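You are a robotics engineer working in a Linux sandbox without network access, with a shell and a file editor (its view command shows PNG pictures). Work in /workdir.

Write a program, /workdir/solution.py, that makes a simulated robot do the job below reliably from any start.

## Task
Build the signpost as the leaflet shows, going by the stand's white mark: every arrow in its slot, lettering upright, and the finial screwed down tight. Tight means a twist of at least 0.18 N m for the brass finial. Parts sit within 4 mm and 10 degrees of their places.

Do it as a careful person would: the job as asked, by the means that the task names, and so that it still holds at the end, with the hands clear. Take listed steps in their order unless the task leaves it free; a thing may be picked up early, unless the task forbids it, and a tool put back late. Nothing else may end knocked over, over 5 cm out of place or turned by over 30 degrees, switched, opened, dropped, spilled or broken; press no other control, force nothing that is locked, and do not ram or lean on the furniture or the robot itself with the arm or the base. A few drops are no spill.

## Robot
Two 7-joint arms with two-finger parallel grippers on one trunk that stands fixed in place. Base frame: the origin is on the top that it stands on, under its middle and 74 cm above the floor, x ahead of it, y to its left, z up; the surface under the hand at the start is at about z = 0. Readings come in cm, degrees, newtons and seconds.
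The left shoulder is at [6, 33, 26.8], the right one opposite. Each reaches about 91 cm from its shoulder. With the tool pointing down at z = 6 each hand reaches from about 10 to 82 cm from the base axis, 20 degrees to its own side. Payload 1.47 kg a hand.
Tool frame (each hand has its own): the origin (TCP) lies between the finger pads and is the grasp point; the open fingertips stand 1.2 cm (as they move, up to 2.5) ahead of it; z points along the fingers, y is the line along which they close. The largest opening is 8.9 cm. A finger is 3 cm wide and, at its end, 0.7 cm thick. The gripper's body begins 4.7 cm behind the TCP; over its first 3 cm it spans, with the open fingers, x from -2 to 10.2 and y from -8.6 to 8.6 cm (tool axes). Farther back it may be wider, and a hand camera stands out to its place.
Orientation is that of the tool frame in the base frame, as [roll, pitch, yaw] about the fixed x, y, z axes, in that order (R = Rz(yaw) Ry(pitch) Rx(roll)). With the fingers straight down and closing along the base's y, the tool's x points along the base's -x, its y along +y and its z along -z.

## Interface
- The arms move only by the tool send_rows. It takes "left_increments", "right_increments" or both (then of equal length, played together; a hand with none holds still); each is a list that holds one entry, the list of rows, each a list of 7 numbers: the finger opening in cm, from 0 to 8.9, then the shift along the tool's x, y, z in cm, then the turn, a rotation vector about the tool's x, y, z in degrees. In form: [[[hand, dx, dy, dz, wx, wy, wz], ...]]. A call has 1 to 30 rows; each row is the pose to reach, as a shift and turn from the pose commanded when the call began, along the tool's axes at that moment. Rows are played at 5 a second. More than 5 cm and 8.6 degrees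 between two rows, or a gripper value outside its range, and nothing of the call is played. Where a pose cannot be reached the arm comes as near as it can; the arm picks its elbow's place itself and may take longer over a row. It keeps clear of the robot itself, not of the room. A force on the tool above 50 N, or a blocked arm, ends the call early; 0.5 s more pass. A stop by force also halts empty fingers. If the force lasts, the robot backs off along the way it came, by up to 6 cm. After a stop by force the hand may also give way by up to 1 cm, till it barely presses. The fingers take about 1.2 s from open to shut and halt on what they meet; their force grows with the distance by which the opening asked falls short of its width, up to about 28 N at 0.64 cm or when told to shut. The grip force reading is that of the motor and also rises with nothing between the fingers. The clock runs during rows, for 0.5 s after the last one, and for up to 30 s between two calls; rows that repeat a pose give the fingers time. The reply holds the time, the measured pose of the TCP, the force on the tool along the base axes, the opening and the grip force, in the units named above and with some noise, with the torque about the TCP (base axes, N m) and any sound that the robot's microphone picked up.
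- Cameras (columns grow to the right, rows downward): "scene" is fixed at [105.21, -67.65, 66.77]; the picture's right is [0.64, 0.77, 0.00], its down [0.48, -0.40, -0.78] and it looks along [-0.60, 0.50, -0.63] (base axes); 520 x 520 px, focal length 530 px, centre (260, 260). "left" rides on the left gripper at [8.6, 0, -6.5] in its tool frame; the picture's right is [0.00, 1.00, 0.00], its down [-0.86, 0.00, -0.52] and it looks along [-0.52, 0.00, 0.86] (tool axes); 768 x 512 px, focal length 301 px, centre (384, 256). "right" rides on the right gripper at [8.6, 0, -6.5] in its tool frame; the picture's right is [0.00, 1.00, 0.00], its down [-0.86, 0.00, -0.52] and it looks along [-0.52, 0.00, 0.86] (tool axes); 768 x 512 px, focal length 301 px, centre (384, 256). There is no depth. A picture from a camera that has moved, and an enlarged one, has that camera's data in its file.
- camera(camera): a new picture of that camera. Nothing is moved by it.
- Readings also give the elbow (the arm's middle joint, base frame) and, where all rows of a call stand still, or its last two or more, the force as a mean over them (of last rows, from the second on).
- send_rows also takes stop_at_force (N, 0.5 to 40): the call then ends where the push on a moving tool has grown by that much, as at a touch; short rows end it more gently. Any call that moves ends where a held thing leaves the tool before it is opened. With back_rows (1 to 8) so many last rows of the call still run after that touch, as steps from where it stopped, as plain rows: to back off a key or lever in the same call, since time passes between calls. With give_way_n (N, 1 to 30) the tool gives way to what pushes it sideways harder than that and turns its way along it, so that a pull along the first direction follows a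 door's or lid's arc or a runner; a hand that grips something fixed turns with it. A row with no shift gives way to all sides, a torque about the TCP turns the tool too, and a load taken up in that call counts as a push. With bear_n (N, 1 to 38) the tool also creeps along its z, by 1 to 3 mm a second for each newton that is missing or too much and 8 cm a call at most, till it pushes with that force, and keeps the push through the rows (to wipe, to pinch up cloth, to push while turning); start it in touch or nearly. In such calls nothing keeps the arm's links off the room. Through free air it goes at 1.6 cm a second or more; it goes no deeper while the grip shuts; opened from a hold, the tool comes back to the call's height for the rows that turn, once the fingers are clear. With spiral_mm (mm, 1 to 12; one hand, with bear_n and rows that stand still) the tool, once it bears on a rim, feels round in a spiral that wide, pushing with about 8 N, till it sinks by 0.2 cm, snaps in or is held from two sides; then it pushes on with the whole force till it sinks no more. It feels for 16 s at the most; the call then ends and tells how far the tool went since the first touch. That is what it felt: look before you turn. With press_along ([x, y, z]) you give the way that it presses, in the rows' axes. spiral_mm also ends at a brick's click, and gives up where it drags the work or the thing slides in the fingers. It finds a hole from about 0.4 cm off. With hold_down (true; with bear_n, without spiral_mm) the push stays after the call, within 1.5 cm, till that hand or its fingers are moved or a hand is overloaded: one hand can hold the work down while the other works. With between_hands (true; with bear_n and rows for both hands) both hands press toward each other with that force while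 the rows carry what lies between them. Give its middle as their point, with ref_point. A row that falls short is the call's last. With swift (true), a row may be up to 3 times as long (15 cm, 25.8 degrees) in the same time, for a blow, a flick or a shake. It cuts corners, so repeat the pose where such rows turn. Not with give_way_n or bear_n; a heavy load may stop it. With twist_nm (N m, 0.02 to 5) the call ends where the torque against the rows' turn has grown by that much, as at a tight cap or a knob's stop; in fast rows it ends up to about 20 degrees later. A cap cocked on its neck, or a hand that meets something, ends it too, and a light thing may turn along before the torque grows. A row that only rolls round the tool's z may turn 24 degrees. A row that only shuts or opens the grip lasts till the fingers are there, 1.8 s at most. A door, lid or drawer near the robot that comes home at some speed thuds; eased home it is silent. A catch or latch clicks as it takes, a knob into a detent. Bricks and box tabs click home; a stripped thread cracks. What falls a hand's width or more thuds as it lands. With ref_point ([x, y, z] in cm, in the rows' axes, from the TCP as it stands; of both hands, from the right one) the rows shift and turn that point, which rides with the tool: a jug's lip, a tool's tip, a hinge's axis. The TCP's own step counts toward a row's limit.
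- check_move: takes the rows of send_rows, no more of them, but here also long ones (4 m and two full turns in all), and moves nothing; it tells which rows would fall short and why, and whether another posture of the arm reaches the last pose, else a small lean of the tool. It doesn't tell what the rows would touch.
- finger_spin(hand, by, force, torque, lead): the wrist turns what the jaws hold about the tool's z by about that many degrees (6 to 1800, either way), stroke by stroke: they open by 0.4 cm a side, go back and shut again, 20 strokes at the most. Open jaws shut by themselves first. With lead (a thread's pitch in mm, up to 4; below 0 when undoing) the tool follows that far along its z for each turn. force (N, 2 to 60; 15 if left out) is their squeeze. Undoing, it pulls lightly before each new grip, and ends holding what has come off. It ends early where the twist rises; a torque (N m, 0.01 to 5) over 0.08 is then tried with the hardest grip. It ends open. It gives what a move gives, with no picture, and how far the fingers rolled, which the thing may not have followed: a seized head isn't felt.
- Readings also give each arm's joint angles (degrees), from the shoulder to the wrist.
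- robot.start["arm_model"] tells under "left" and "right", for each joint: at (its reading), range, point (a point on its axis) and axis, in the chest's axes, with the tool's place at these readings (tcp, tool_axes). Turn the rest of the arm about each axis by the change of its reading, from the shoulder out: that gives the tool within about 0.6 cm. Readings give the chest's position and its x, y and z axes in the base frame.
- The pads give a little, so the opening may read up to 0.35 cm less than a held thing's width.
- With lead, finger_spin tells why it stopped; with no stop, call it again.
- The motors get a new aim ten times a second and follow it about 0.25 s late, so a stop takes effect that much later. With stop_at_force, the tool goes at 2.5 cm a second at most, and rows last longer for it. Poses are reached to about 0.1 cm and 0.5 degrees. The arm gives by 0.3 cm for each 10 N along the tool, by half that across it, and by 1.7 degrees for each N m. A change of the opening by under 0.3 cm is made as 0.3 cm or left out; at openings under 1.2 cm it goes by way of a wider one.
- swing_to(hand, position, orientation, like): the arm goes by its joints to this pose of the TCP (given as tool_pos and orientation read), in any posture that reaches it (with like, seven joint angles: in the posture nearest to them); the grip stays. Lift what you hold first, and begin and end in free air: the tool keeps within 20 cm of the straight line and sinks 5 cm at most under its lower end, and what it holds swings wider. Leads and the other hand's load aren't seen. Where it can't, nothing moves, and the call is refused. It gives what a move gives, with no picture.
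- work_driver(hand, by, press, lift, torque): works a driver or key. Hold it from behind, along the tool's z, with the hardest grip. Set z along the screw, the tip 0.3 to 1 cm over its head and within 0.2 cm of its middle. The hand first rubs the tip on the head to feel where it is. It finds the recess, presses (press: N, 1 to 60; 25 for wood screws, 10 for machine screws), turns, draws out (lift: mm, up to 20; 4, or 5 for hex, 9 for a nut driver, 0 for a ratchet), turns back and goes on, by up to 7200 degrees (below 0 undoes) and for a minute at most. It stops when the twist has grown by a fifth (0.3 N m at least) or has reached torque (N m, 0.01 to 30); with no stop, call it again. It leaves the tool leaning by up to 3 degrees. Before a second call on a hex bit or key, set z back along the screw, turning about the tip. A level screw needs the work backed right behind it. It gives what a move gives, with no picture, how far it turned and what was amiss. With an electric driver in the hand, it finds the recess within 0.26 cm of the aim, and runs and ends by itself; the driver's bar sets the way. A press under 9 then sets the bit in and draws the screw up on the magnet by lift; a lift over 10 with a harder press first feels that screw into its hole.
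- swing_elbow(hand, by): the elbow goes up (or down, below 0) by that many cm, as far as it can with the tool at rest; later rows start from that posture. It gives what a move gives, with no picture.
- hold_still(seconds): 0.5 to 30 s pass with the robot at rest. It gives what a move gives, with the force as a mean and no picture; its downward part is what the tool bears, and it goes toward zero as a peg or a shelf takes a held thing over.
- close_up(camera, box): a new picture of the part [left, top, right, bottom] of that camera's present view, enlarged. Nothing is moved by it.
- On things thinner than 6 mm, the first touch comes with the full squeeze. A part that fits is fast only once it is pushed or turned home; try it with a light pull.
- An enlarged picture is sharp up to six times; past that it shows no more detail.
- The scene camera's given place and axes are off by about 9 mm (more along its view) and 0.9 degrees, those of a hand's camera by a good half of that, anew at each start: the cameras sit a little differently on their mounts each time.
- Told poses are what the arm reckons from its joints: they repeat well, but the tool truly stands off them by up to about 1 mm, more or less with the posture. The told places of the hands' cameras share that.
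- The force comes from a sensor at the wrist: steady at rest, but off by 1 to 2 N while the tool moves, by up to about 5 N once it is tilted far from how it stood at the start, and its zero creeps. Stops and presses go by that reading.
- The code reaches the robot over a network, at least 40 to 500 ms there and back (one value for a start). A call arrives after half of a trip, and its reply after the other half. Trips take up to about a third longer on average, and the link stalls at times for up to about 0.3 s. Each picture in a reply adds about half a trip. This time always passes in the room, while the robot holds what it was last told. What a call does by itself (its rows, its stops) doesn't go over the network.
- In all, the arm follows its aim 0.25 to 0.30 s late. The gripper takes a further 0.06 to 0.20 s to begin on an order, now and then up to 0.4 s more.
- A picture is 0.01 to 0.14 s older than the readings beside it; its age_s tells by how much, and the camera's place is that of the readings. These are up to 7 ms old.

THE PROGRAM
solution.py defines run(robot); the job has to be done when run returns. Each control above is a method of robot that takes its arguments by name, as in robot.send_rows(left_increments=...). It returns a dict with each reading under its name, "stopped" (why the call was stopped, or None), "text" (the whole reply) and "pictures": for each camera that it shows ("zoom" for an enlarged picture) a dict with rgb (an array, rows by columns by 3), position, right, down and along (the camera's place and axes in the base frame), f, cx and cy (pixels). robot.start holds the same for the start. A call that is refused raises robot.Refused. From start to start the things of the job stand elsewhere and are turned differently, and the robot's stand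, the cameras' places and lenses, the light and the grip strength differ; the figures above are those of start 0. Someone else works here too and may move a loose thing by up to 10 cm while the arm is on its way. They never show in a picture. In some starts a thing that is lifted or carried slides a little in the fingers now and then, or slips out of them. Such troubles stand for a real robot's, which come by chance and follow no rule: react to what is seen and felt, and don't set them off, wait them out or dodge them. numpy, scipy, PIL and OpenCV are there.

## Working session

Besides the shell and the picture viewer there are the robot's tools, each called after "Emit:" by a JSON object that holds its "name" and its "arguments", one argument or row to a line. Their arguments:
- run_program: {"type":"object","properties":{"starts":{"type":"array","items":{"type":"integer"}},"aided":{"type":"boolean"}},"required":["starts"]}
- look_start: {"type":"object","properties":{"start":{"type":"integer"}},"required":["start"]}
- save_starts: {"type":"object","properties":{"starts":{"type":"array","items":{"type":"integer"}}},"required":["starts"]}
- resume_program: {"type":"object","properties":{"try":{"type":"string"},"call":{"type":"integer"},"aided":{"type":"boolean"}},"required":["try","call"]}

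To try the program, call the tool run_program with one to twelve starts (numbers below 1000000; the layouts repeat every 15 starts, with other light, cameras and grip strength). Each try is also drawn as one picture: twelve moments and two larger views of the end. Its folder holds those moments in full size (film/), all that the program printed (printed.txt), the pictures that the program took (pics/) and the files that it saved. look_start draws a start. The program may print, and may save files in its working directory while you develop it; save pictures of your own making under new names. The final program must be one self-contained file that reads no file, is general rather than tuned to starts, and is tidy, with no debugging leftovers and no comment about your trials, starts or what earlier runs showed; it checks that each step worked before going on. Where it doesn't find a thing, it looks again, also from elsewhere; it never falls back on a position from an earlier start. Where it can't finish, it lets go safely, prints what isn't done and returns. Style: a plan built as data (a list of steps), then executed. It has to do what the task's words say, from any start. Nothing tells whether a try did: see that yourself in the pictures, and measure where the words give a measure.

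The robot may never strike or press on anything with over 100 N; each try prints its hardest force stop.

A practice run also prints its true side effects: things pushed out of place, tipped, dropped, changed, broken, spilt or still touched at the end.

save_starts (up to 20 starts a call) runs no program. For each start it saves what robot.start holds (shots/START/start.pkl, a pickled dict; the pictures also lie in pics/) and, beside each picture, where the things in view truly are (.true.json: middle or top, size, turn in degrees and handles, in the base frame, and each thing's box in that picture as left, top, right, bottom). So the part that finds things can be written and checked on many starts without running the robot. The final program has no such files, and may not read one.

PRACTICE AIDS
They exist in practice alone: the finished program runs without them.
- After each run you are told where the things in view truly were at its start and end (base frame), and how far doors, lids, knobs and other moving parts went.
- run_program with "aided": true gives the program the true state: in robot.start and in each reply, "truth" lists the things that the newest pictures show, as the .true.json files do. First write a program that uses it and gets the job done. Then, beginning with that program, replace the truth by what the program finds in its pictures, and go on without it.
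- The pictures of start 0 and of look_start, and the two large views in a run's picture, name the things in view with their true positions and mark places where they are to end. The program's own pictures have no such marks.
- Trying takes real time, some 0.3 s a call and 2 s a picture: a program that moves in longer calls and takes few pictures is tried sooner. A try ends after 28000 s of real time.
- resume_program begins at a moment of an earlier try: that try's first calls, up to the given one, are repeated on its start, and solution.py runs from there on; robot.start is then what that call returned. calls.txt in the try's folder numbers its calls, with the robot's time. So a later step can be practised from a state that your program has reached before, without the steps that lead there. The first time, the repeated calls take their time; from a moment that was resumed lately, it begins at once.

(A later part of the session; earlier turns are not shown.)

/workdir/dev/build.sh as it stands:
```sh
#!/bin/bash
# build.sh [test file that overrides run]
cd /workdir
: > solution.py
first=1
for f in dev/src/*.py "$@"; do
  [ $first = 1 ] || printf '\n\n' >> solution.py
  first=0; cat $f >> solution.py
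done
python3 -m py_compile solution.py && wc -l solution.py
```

View /workdir/dev/a.png

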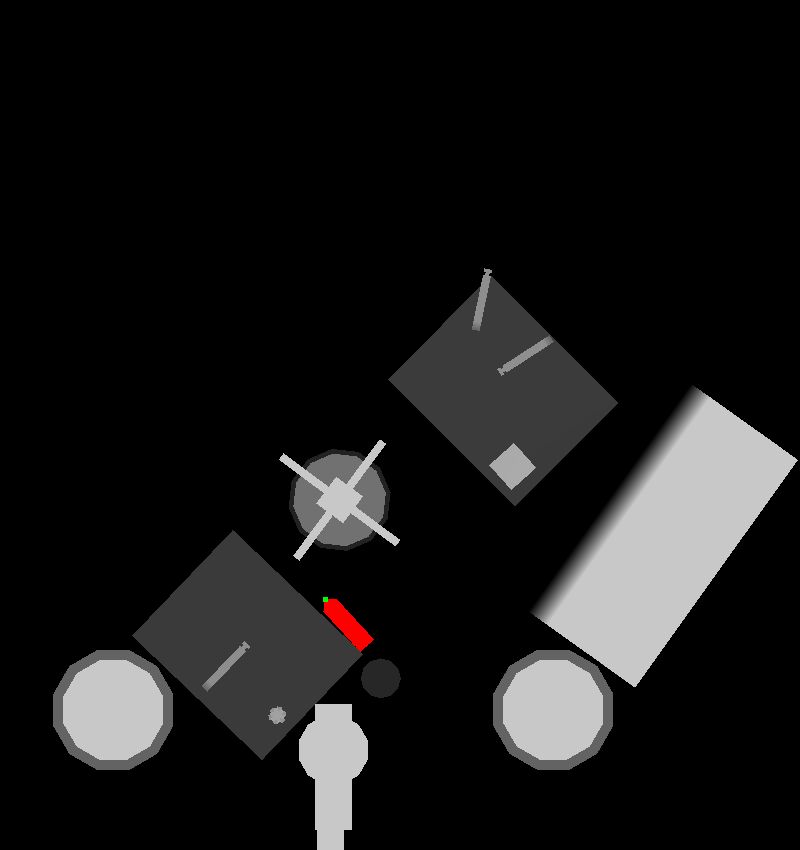

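```bash
cd /workdir && python3 dev/final.py && cp solution.py dev/final_v3.py && dev/build.sh dev/spy.py dev/t_build.py
```

```text
2431 lines
2512 solution.py
```

Emit:
{"name": "run_program", "arguments": {
  "starts": [206,208,210,212,214,216]
}}

```text
start 206: the program ran to its end; ended at 2454 s after 978 calls; force stops 0; side effects: none; picture: runs/038_start206/film.png
truly, at the start (base frame, cm): signpost stand middle [44.6, -11.0, 11.6], turned 130.0 degrees; post collar middle [67.1, -26.7, 3.7], turned 56.0 degrees; slotted block middle [55.1, -27.3, 3.4], turned 139.0 degrees; slotted block middle [34.6, 6.4, 3.4], turned 130.0 degrees; slotted block middle [48.7, -33.7, 3.4], turned 132.0 degrees; slotted block middle [28.3, 0.0, 3.4], turned 141.0 degrees; arrow sign middle [24.8, 6.1, 3.0], turned -149.0 degrees; arrow sign middle [67.2, -32.1, 3.0], turned 135.0 degrees; arrow sign middle [16.4, 4.6, 3.0], turned 135.0 degrees; arrow sign middle [59.9, -39.4, 3.0], turned 135.0 degrees; arrow sign middle [24.8, 20.3, 3.0], turned 130.0 degrees; arrow sign middle [78.9, -30.3, 0.6], turned -90.0 degrees; arrow sign middle [55.0, -41.4, 3.0], turned 134.0 degrees; arrow sign middle [63.6, -35.8, 3.0], turned 135.0 degrees; post roof middle [21.9, -6.4, 2.4], turned 135.0 degrees; brass finial middle [9.5, 5.6, 3.0], turned 49.0 degrees
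truly, at the end (base frame, cm): signpost stand middle [44.6, -11.0, 11.6], turned 130.0 degrees; post collar middle [44.6, -11.0, 5.4], turned -140.0 degrees; slotted block middle [44.6, -11.0, 9.1], turned 40.0 degrees; slotted block middle [44.6, -11.0, 15.9], turned 129.0 degrees; slotted block middle [44.6, -11.0, 19.3], turned -140.0 degrees; slotted block middle [44.6, -11.0, 12.5], turned 130.0 degrees; arrow sign middle [40.6, -6.1, 9.2], turned 130.0 degrees; arrow sign middle [48.8, -15.8, 9.2], turned -50.0 degrees; arrow sign middle [49.5, -6.9, 9.2], turned 40.0 degrees; arrow sign middle [39.8, -15.1, 12.6], turned -140.0 degrees; arrow sign middle [48.7, -15.8, 12.6], turned -50.0 degrees; arrow sign middle [40.6, -6.1, 16.0], turned 129.0 degrees; arrow sign middle [49.5, -7.0, 16.0], turned 39.0 degrees; arrow sign middle [48.7, -15.8, 19.4], turned -50.0 degrees; arrow sign middle [40.6, -6.1, 19.4], turned 130.0 degrees; post roof middle [44.5, -11.0, 21.7], turned -156.0 degrees
red arrow at 9.3 cm: the finial is not where it was
purple arrow at 16.1 cm: the right arm was stopped: stopped in row 3 (right hand): the held thing left the tool; the commanded pose is now the measured one
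roof at 21.7 cm: the right arm was stopped: stopped in row 7 (right hand): the held thing left the tool; the commanded pose is now the measured one
finial at 24.0 cm: the finial did not stay as it was set down
finial at 24.0 cm: the right arm was stopped: stopped in row 8 (right hand): the held thing left the tool; the commanded pose is now the measured one
the finial bears a twist of 0.32 N m

start 208: the program ran to its end; ended at 1689 s after 673 calls; force stops 0; side effects: none; picture: runs/038_start208/film.png
truly, at the start (base frame, cm): signpost stand middle [46.6, -12.6, 11.6], turned -54.0 degrees; post collar middle [62.2, -21.2, 3.7], turned 135.0 degrees; slotted block middle [59.1, -27.6, 3.4], turned -83.0 degrees; slotted block middle [37.0, 7.6, 3.4], turned 100.0 degrees; slotted block middle [49.5, -33.9, 3.4], turned 132.0 degrees; slotted block middle [29.7, -1.5, 3.4], turned -95.0 degrees; arrow sign middle [23.8, 12.0, 3.0], turned 135.0 degrees; arrow sign middle [68.1, -32.3, 3.0], turned 135.0 degrees; arrow sign middle [10.5, 6.9, 3.0], turned -145.0 degrees; arrow sign middle [60.7, -39.6, 3.0], turned 135.0 degrees; arrow sign middle [25.1, 18.3, 3.0], turned 150.0 degrees; arrow sign middle [76.8, -33.8, 2.6], turned 97.0 degrees; arrow sign middle [59.0, -47.2, 3.0], turned 103.0 degrees; arrow sign middle [20.1, 8.3, 3.0], turned 135.0 degrees; arrow sign middle [64.4, -35.9, 3.0], turned 135.0 degrees; post roof middle [21.9, -6.4, 2.4], turned 135.0 degrees
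truly, at the end (base frame, cm): signpost stand middle [46.7, -12.8, 11.6], turned -54.0 degrees; post collar middle [46.7, -12.8, 5.4], turned 36.0 degrees; slotted block middle [46.7, -12.8, 9.1], turned -54.0 degrees; slotted block middle [46.7, -12.8, 19.3], turned 126.0 degrees; slotted block middle [46.7, -12.7, 15.9], turned -54.0 degrees; slotted block middle [46.7, -12.7, 12.5], turned 126.0 degrees; arrow sign middle [50.4, -17.9, 9.2], turned -54.0 degrees; arrow sign middle [43.1, -7.6, 9.2], turned 126.0 degrees; arrow sign middle [41.6, -16.4, 9.2], turned -144.0 degrees; arrow sign middle [51.9, -9.1, 12.6], turned 36.0 degrees; arrow sign middle [43.1, -7.6, 12.6], turned 126.0 degrees; arrow sign middle [50.4, -17.9, 16.0], turned -54.0 degrees; arrow sign middle [41.6, -16.5, 16.0], turned -144.0 degrees; arrow sign middle [43.0, -7.6, 19.4], turned 126.0 degrees; arrow sign middle [50.5, -17.9, 19.4], turned -54.0 degrees; post roof middle [46.7, -12.8, 21.7], turned -101.0 degrees
roof at 21.7 cm: the fingers missed the roof
the finial bears a twist of 0.27 N m

start 210: the program ran to its end; ended at 1562 s after 650 calls; force stops 0; side effects: none; picture: runs/038_start210/film.png
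truly, at the start (base frame, cm): signpost stand middle [49.0, -13.3, 11.6], turned -118.0 degrees; post collar middle [62.4, -22.4, 3.7], turned 120.0 degrees; slotted block middle [57.7, -26.8, 3.4], turned -122.0 degrees; slotted block middle [37.9, 8.2, 3.4], turned 3.0 degrees; slotted block middle [49.5, -33.9, 3.4], turned 132.0 degrees; slotted block middle [29.3, -1.0, 3.4], turned 36.0 degrees; arrow sign middle [23.6, 11.8, 3.0], turned 133.0 degrees; arrow sign middle [68.1, -32.3, 3.0], turned 135.0 degrees; arrow sign middle [60.7, -39.6, 3.0], turned 135.0 degrees; arrow sign middle [29.3, 13.8, 3.0], turned 111.0 degrees; arrow sign middle [77.9, -26.5, 0.6], turned 161.0 degrees; arrow sign middle [57.1, -43.3, 3.0], turned 135.0 degrees; arrow sign middle [19.8, 8.3, 3.0], turned 133.0 degrees; arrow sign middle [64.4, -35.9, 3.0], turned 135.0 degrees; post roof middle [19.7, -10.3, 2.4], turned 6.0 degrees; brass finial middle [14.7, -1.7, 3.0], turned -78.0 degrees
truly, at the end (base frame, cm): signpost stand middle [49.0, -13.4, 11.6], turned -119.0 degrees; post collar middle [49.0, -13.5, 5.4], turned 61.0 degrees; slotted block middle [49.1, -13.4, 9.1], turned 151.0 degrees; slotted block middle [49.1, -13.4, 19.3], turned -29.0 degrees; slotted block middle [49.1, -13.5, 12.5], turned -28.0 degrees; slotted block middle [49.1, -13.4, 15.9], turned 61.0 degrees; arrow sign middle [46.1, -19.0, 9.2], turned -119.0 degrees; arrow sign middle [52.1, -7.9, 9.2], turned 61.0 degrees; arrow sign middle [43.5, -10.4, 9.2], turned 151.0 degrees; arrow sign middle [54.6, -16.5, 12.6], turned -28.0 degrees; arrow sign middle [52.1, -7.9, 12.6], turned 62.0 degrees; arrow sign middle [46.0, -19.0, 16.0], turned -119.0 degrees; arrow sign middle [43.5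, -10.3, 16.0], turned 151.0 degrees; arrow sign middle [52.1, -7.9, 19.4], turned 61.0 degrees; arrow sign middle [46.0, -19.0, 19.4], turned -119.0 degrees; post roof middle [49.1, -13.5, 21.7], turned 98.0 degrees
the finial bears a twist of 0.33 N m

start 212: the program ran to its end; ended at 2138 s after 878 calls; force stops 0; side effects: none; picture: runs/038_start212/film.png
truly, at the start (base frame, cm): signpost stand middle [43.0, -13.9, 11.6], turned 32.0 degrees; post collar middle [65.1, -23.4, 3.7], turned -146.0 degrees; slotted block middle [56.9, -28.1, 3.4], turned 138.0 degrees; slotted block middle [42.6, 6.0, 2.6], turned 88.0 degrees; slotted block middle [50.4, -34.4, 3.4], turned 131.0 degrees; slotted block middle [28.3, 0.0, 3.4], turned 141.0 degrees; arrow sign middle [23.8, 12.0, 3.0], turned 135.0 degrees; arrow sign middle [69.0, -33.1, 3.0], turned 134.0 degrees; arrow sign middle [61.6, -40.3, 3.0], turned 134.0 degrees; arrow sign middle [32.2, 14.0, 3.0], turned 59.0 degrees; arrow sign middle [73.8, -27.6, 3.0], turned -50.0 degrees; arrow sign middle [54.9, -47.8, 0.6], turned -47.0 degrees; arrow sign middle [20.1, 8.3, 3.0], turned 135.0 degrees; arrow sign middle [65.3, -36.7, 3.0], turned 134.0 degrees; brass finial middle [4.1, 6.3, 1.3], turned 44.0 degrees; leaflet middle [44.0, -56.1, 13.3], turned 133.0 degrees
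truly, at the end (base frame, cm): signpost stand middle [43.0, -13.9, 11.6], turned 32.0 degrees; post collar middle [43.0, -13.9, 5.4], turned 31.0 degrees; slotted block middle [43.0, -13.9, 12.5], turned -148.0 degrees; slotted block middle [43.1, -13.8, 9.1], turned -148.0 degrees; slotted block middle [43.0, -13.9, 19.3], turned 122.0 degrees; slotted block middle [43.1, -13.8, 15.9], turned -58.0 degrees; arrow sign middle [48.4, -10.5, 9.2], turned 32.0 degrees; arrow sign middle [37.7, -17.2, 9.2], turned -148.0 degrees; arrow sign middle [46.5, -19.2, 9.2], turned -58.0 degrees; arrow sign middle [39.7, -8.6, 12.6], turned 122.0 degrees; arrow sign middle [37.7, -17.3, 12.6], turned -148.0 degrees; arrow sign middle [48.5, -10.5, 16.0], turned 32.0 degrees; arrow sign middle [46.4, -19.2, 16.0], turned -58.0 degrees; arrow sign middle [37.6, -17.2, 19.4], turned -148.0 degrees; arrow sign middle [48.4, -10.5, 19.4], turned 32.0 degrees; post roof middle [43.0, -13.9, 21.7], turned 99.0 degrees
green arrow at 12.7 cm: the right arm was stopped: stopped in row 13 (right hand): the held thing left the tool; the commanded pose is now the measured one
green arrow at 12.7 cm: the right arm was stopped: stopped (right hand): the arm was blocked (forearm on something outside); the commanded pose is now the measured one
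the finial bears a twist of 0.29 N m

start 214: the program ran to its end; ended at 1536 s after 660 calls; force stops 0; side effects: none; picture: runs/038_start214/film.png
truly, at the start (base frame, cm): signpost stand middle [43.2, -15.5, 11.6], turned -164.0 degrees; post collar middle [62.2, -21.2, 3.7], turned 135.0 degrees; slotted block middle [55.9, -27.6, 3.4], turned 139.0 degrees; slotted block middle [36.1, 5.7, 3.4], turned 14.0 degrees; slotted block middle [49.5, -33.9, 3.4], turned 132.0 degrees; slotted block middle [30.4, -3.0, 3.4], turned 113.0 degrees; arrow sign middle [23.7, 12.6, 3.0], turned 140.0 degrees; arrow sign middle [68.1, -32.3, 3.0], turned 135.0 degrees; arrow sign middle [18.1, 0.3, 3.0], turned -31.0 degrees; arrow sign middle [60.7, -39.6, 3.0], turned 135.0 degrees; arrow sign middle [25.7, 19.1, 3.0], turned 85.0 degrees; arrow sign middle [74.8, -28.2, 3.0], turned -35.0 degrees; arrow sign middle [56.9, -46.0, 3.0], turned 28.0 degrees; arrow sign middle [20.4, 8.6, 3.0], turned 140.0 degrees; arrow sign middle [64.4, -35.9, 3.0], turned 135.0 degrees; post roof middle [24.1, -8.3, 2.4], turned 63.0 degrees
truly, at the end (base frame, cm): signpost stand middle [43.1, -15.7, 11.6], turned -166.0 degrees; post collar middle [43.1, -15.6, 5.4], turned 14.0 degrees; slotted block middle [43.1, -15.7, 9.1], turned 14.0 degrees; slotted block middle [43.1, -15.7, 19.3], turned -166.0 degrees; slotted block middle [43.1, -15.7, 15.9], turned -76.0 degrees; slotted block middle [43.1, -15.7, 12.5], turned 104.0 degrees; arrow sign middle [36.9, -17.2, 9.2], turned -166.0 degrees; arrow sign middle [49.2, -14.1, 9.2], turned 14.0 degrees; arrow sign middle [41.5, -9.5, 9.2], turned 104.0 degrees; arrow sign middle [44.6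, -21.8, 12.6], turned -76.0 degrees; arrow sign middle [49.3, -14.2, 12.6], turned 14.0 degrees; arrow sign middle [37.0, -17.2, 16.0], turned -166.0 degrees; arrow sign middle [41.6, -9.5, 16.0], turned 104.0 degrees; arrow sign middle [49.3, -14.1, 19.4], turned 14.0 degrees; arrow sign middle [37.0, -17.2, 19.4], turned -166.0 degrees; post roof middle [43.0, -15.6, 21.7], turned 77.0 degrees
the finial bears a twist of 0.33 N m

start 216: the program ran to its end; ended at 1621 s after 731 calls; force stops 0; side effects: none; picture: runs/038_start216/film.png
truly, at the start (base frame, cm): signpost stand middle [37.5, -0.9, 11.6], turned 53.0 degrees; post collar middle [57.6, -17.2, 3.7], turned -29.0 degrees; slotted block middle [48.8, -20.5, 3.4], turned 139.0 degrees; slotted block middle [29.7, 13.2, 3.4], turned 71.0 degrees; slotted block middle [42.4, -26.9, 3.4], turned 132.0 degrees; slotted block middle [20.7, 8.1, 3.4], turned 142.0 degrees; arrow sign middle [16.0, 20.0, 3.0], turned 136.0 degrees; arrow sign middle [61.5, -25.6, 3.0], turned -45.0 degrees; arrow sign middle [8.8, 12.4, 3.0], turned 136.0 degrees; arrow sign middle [53.7, -32.6, 3.0], turned 135.0 degrees; arrow sign middle [19.6, 23.7, 3.0], turned 136.0 degrees; arrow sign middle [67.4, -22.2, 3.0], turned 168.0 degrees; arrow sign middle [51.6, -40.6, 3.0], turned 6.0 degrees; arrow sign middle [12.4, 16.2, 3.0], turned 136.0 degrees; arrow sign middle [59.2, -28.9, 3.0], turned -57.0 degrees; post roof middle [10.7, -7.1, 0.7], turned 92.0 degrees
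truly, at the end (base frame, cm): signpost stand middle [37.5, -1.1, 11.6], turned 52.0 degrees; post collar middle [37.5, -1.1, 5.4], turned 142.0 degrees; slotted block middle [37.5, -1.1, 15.9], turned -38.0 degrees; slotted block middle [37.5, -1.1, 9.1], turned 142.0 degrees; slotted block middle [37.5, -1.1, 19.3], turned -128.0 degrees; slotted block middle [37.5, -1.1, 12.5], turned 51.0 degrees; arrow sign middle [41.5, 3.9, 9.2], turned 52.0 degrees; arrow sign middle [33.6, -6.1, 9.2], turned -128.0 degrees; arrow sign middle [42.5, -5.0, 9.2], turned -38.0 degrees; arrow sign middle [32.6, 2.9, 12.6], turned 141.0 degrees; arrow sign middle [33.5, -6.0, 12.6], turned -129.0 degrees; arrow sign middle [41.4, 3.8, 16.0], turned 52.0 degrees; arrow sign middle [42.4, -5.1, 16.0], turned -38.0 degrees; arrow sign middle [33.6, -6.1, 19.4], turned -128.0 degrees; arrow sign middle [41.5, 3.9, 19.4], turned 52.0 degrees; post roof middle [37.5, -1.1, 21.7], turned 54.0 degrees
collar at 5.4 cm: the fingers missed the collar
the finial bears a twist of 0.27 N m
```

```bash
cd /workdir; n=$(grep -n "arm was blocked" runs/038_start212/log.txt | head -1 | cut -d: -f1); sed -n "$((n-14)),$((n+8))p" runs/038_start212/log.txt | cut -c1-330
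```

```text
372 send_rows right {'stop_at_force': 7, 'rows': 1, 'last': [0.0, -0.22, 0.02, 0.4, -0.15, -0.09, 0.21]} -> [39.64, -8.94, 18.33] [-179.7, -29.8, -56.6] F [-0.3, 0.1, -0.2] T [-0.02, 0.0, 0.02] o 1.2 28.2 
373 send_rows right {'stop_at_force': 3, 'rows': 21, 'last': [0.0, -1.0, 0.01, 1.73, 0.0, 0.0, -0.0]} -> [39.61, -8.9, 16.38] [-179.6, -29.8, -56.6] F [0.0, 0.1, -0.4] T [-0.02, 0.03, 0.01] o 1.2 27.9 
374 send_rows right {'stop_at_force': 3, 'rows': 25, 'last': [0.0, -1.21, 0.02, 2.1, 0.0, 0.0, -0.0]} -> [39.61, -8.9, 14.61] [-179.6, -29.8, -56.7] F [-0.4, 0.1, 0.6] T [-0.04, 0.02, 0.0] o 1.2 27.8 stopped in row 21 (right hand): the force on the tool changed by as much as was asked; the commanded pose now lies on the row's li
SEATED [ 0.04  0.05 -0.04  0.02 -0.08  0.2 ] [-0.4  0.1  0.6] [-0.04  0.02  0.  ]
375 send_rows right {'stop_at_force': 3, 'rows': 2, 'last': [0.0, 0.0, -0.15, 0.0, -0.59, 0.01, 1.02]} -> [39.77, -8.83, 14.62] [-179.6, -29.8, -57.9] F [-0.4, 0.6, -0.3] T [0.0, -0.01, 0.05] o 1.2 27.3 
STRAIGHT -0.15588285826109488 1.1800104820621586 [ 0.03 -0.02  0.   -0.01  0.    0.02] [-0.4  0.6 -0.3]
376 send_rows right {'rows': 3, 'last': [2.1, 0.0, 0.0, -0.0, 0.0, -0.0, -0.0]} -> [39.77, -8.82, 14.61] [-179.6, -29.8, -57.9] F [-0.2, -0.2, -0.1] T [0.01, 0.0, 0.03] o 2.09 0.0 
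377 send_rows right {'stop_at_force': 7, 'rows': 3, 'last': [2.1, 4.26, -0.05, -7.45, 0.0, -0.0, -0.0]} -> [39.76, -8.84, 23.19] [-179.6, -29.8, -57.9] F [-0.3, 0.1, -0.4] T [-0.02, -0.02, 0.01] o 2.09 0.1 
378 pic right None None
left green arrow 0.82 102 [ 0.04  0.08 -0.25 -0.62 -1.8   0.46]
379 send_rows right {'stop_at_force': 7, 'rows': 4, 'last': [2.1, 4.22, -0.05, -7.45, -0.1, 0.05, 0.02]} -> [39.74, -8.83, 31.75] [-179.5, -29.8, -58.0] F [-0.2, 0.1, -0.4] T [-0.05, -0.02, 0.02] o 2.09 0.1 
accept 0.82 0.46 1.9
380 swing_to right {'position': [15.5, -27.5, 49.6], 'orientation': [150.6, 21.5, 168.3], 'like': [-71.8, -66.8, -7.9, 119.3, 37.9, 139.5, 138.9]} -> [15.64, -27.32, 49.46] [150.9, 21.2, 168.6] F [-0.3, 0.6, 0.2] T [-0.1, 0.0, -0.05] o 2.09 0.0 
381 pic right None None
382 swing_to right {'position': [35.5, -6.2, 46.1], 'orientation': [180.0, 5.7, 150.0], 'like': [45.6, -11.4, 0.3, 90.8, -5.6, 99.2, -105.1]} -> [15.76, -27.15, 49.6] [150.5, 21.7, 168.8] F [-0.4, 0.3, 0.0] T [-0.06, -0.03, -0.04] o 2.09 0.1 stopped (right hand): the arm was blocked (forearm on something outside); the commanded 
383 swing_to right {'position': [15.7, -27.4, 49.5], 'orientation': [150.9, 21.3, 168.5], 'like': [7.0, -51.3, -7.6, 110.9, -161.7, -93.6, 12.2]} -> [15.69, -27.36, 49.49] [151.0, 21.4, 168.5] F [-0.4, 0.4, 0.2] T [-0.07, -0.02, -0.04] o 2.09 0.1 
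TROUBLE green arrow at 12.7 cm the right arm was stopped: stopped (right hand): the arm was blocked (forearm on something outside); the commanded pose is now the measured one
384 send_rows right {'rows': 3, 'last': [8.9, 0.0, 0.0, 0.0, 0.0, -0.0, -0.0]} -> [15.68, -27.35, 49.49] [151.0, 21.4, 168.5] F [-0.4, 0.4, 0.2] T [-0.07, -0.02, -0.05] o 8.88 0.0 
385 swing_to right {'position': [20.7, 13.6, 41.2], 'orientation': [173.3, -2.4, 45.3], 'like': [75.8, 5.8, 0.4, 79.7, -7.1, 95.9, 30.4]} -> [20.66, 13.53, 41.19] [173.2, -2.3, 45.4] F [-0.3, 0.3, -0.4] T [-0.05, -0.03, -0.01] o 8.88 0.1 
386 pic right None None
387 swing_to right {'position': [40.5, -5.3, 43.2], 'orientation': [175.1, -2.1, 45.2], 'like': [41.2, -5.9, 0.2, 90.4, -4.7, 93.1, -4.0]} -> [40.48, -5.24, 43.21] [175.3, -2.0, 45.2] F [-0.2, -0.2, 0.0] T [0.0, -0.03, 0.0] o 8.88 0.0 
388 pic right None None
389 swing_to right {'position': [59.7, -28.7, 38.9], 'orientation': [175.2, -4.0, 45.3], 'like': [5.0, 8.1, 0.0, 82.1, -1.1, 83.6, -40.0]} -> [59.64, -28.68, 38.93] [175.3, -4.0, 45.4] F [-0.2, 0.0, 0.1] T [-0.03, -0.02, 0.01] o 8.88 0.1 
```

```bash
cd /workdir && grep -v '^[0-9 ]' runs/038_start206/log.txt | sed -n '/==== finial/,$p' | cut -c1-220 | head -50; grep -h "SLID" -B1 runs/038*/log.txt | grep hold | cut -c1-200
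```

```text
==== finial at 24.0 cm [ 8.29 18.04  1.27] 12.577299412392732 ('right', False, True)
sight finial 0.83 168 [-0.01 -0.02 -0.05 -1.52 -0.01 -0.02]
grip 2.69 2.64 25.9
hold finial 1 0.78 81 [-0.01  0.02 -0.02  0.05  0.02 -0.12] loose 0.83 [-0.09  0.02 -0.05  0.04  2.05 -0.11] far 0.83
left finial 0.03 83 [ 5.82 -0.11 -0.71 -2.47 -0.01  0.11]
TROUBLE finial at 24.0 cm the finial did not stay as it was set down
tint [20.11  6.47  2.98] 0.91
#### saved v820 after call 820
SURVEY lacks {} mirages []
==== finial at 24.0 cm [20.13  6.47  3.  ] 5.844288865951242 ('right', False, True)
stand 0.84 178 [ 0.02 -0.02 -0.    0.    0.    0.11]
sight finial 0.77 167 [ 0.02  0.02  0.    0.87  0.01 -0.02]
grip 2.69 2.64 25.3
hold finial 1 0.77 81 [-0.01  0.01 -0.01  0.02 -0.04 -0.01] loose 0.85 [ 0.1   0.01 -0.04  0.09 -2.72 -0.06] far 0.85
hold finial 1 0.8 81 [-0.01  0.01 -0.01  0.03 -0.04 -0.03] loose 0.91 [ 0.08  0.01  0.    0.11 -3.12 -0.07] far 0.91
left finial 0.84 85 [ 0.04 -0.02 -0.06  0.09  0.02  0.01]
==== finial at 24.0 cm [24.52 12.5   3.36] 0.0258433288576337 ('right', False, False)
sight finial 0.71 128 [-0.05  0.06 -0.01  0.01  0.03 -0.  ]
grip 2.64 2.64 25.7
TROUBLE finial at 24.0 cm the right arm was stopped: stopped in row 8 (right hand): the held thing left the tool; the commanded pose is now the measured one
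stand 0.79 280 [-0.12  0.04 -0.    0.    0.    0.02]
accept 0.19 0.43 2.8
tint [11.63 13.89  1.27] 0.9
#### saved v881 after call 881
SURVEY lacks {} mirages []
==== finial at 24.0 cm [11.64 13.95  1.33] 11.547162395919889 ('right', False, True)
sight finial 0.64 200 [ 0.05 -0.01 -0.09  0.2   4.5   0.07]
grip 2.69 2.64 26.3
hold finial 1 0.65 101 [-0.   -0.01 -0.    0.06 -0.04 -0.2 ] loose 0.87 [ 0.02 -0.02 -0.05  0.03 -2.9  -0.05] far 0.87
SLID
hold finial 1 0.81 102 [ 0.02 -0.   -0.02  0.    0.03 -0.01] loose 0.81 [ 0.02 -0.   -0.02  0.    0.03 -0.01] far 0.81
left finial 0.76 90 [ 0.13  0.   -0.05 -0.72 -6.64  0.  ]
==== finial at 24.0 cm [24.59 12.46  2.88] 5.439532028323634 ('right', False, True)
stand 0.82 204 [ 0.01 -0.05 -0.   -0.    0.    0.02]
sight finial 0.78 168 [-0.11  0.01 -0.11 -0.28  6.68  0.36]
grip 2.69 2.64 25.5
hold finial 1 0.88 48 [ 0.    0.01 -0.08  0.01  0.01  0.03] loose 0.92 [-0.02  0.01 -0.1  -0.01  1.04 -0.01] far 0.92
stand 0.84 197 [-0.01 -0.03 -0.    0.    0.    0.03]
hold finial 1 0.77 49 [ 0.    0.01 -0.05  0.03  0.04  0.07] loose 0.84 [-0.04  0.01 -0.1  -0.01  1.47 -0.01] far 0.84
left finial 0.87 41 [ 0.11 -0.01 -0.08 -0.08  0.09 -0.01]
==== finial at 24.0 cm [24.67 12.46  3.34] 0.02624618071534472 ('right', False, False)
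stand 0.79 141 [ 0.03  0.04 -0.   -0.    0.    0.01]
sight finial 0.75 129 [-0.02 -0.04  0.02  0.05  0.04  0.03]
grip 2.64 2.64 25.7
hold finial 1 0.8 78 [-0.   -0.03 -0.01  0.16 -0.    0.01] loose 0.8 [-0.   -0.03 -0.01  0.16 -0.    0.01] far 0.8
hold finial 1 0.77 79 [ 0.    0.    0.03 -0.38  0.01  0.01] loose 0.77 [ 0.    0.    0.03 -0.38  0.01  0.01] far 0.77
stand 0.8 124 [-0.02  0.05 -0.01 -0.01  0.   -0.16]
hold finial 1 0.7 80 [ 0.   -0.02  0.03 -0.18  0.01 -0.  ] loose 0.7 [ 0.   -0.02  0.03 -0.18  0.01 -0.  ] far 0.7
hold finial 1 0.76 80 [ 0.   -0.02  0.01 -0.36 -0.01  0.03] loose 0.76 [ 0.   -0.02  0.01 -0.36 -0.01  0.03] far 0.76
socket 0.81 72 [ 0.03  0.    0.01 -0.    0.    0.  ]
hold collar 2 0.76 119 [-0.01 -0.04 -0.01  0.29  0.04 -0.02] loose 0.92 [-0.09 -0.06 -0.02  0.13  3.22  0.02] far 0.92
hold purple arrow 1 0.47 102 [ 0.    0.03 -0.05  0.11 -0.02  0.45] loose 0.77 [-0.25  0.06  0.2  -0.2   2.63  0.07] far 0.77
hold purple arrow 2 0.68 137 [-0.    0.11  0.01 -0.87  0.07  0.11] loose 0.84 [-0.01  0.12 -0.01 -0.38  2.99  0.35] far 0.84
hold finial 1 0.65 101 [-0.   -0.01 -0.    0.06 -0.04 -0.2 ] loose 0.87 [ 0.02 -0.02 -0.05  0.03 -2.9  -0.05] far 0.87
hold block 1 0.55 120 [-0.01  0.08  0.05 -0.18  0.02  0.02] loose 0.84 [-0.14  0.08  0.08 -0.11  3.09  0.01] far 0.84
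hold block 1 0.81 119 [-0.03 -0.    0.03 -0.11  0.04 -0.14] loose 0.94 [-0.06 -0.    0.03 -0.04  1.14 -0.12] far 0.94
hold yellow arrow 1 0.58 78 [-0.01  0.09 -0.06  0.2   0.08  0.32] loose 0.85 [-0.15  0.1   0.14  0.15  3.08  0.08] far 0.85
hold yellow arrow 1 0.38 48 [ 0.    0.04  0.    0.   -0.01 -0.04] loose 0.79 [-0.2   0.06  0.17  0.2   1.98 -0.33] far 0.79
hold white arrow 2 0.78 160 [-0.01  0.    0.07  0.19  0.07 -0.09] loose 0.88 [ 0.09 -0.    0.14  0.13  0.62 -0.09] far 0.88
hold block 1 0.35 170 [ 0.    0.03 -0.04  0.04 -0.   -0.13] loose 0.93 [ 0.04  0.02  0.38 -0.07  0.27 -0.07] far 0.93
hold block 2 0.8 319 [ 0.05 -0.03  0.18 -0.    0.14 -0.37] loose 0.92 [ 0.27 -0.03  0.07 -0.12  0.19 -0.27] far 0.92
hold block 1 0.75 172 [-0.01 -0.06 -0.01 -0.02 -0.02  0.05] loose 0.91 [-0.04 -0.06  0.05  0.03 -2.27  0.12] far 0.91
hold orange arrow 1 0.59 72 [-0.    0.04 -0.06 -0.3   0.03 -0.05] loose 0.79 [-0.34  0.05  0.12 -0.5  12.41 -0.47] far 0.79
```

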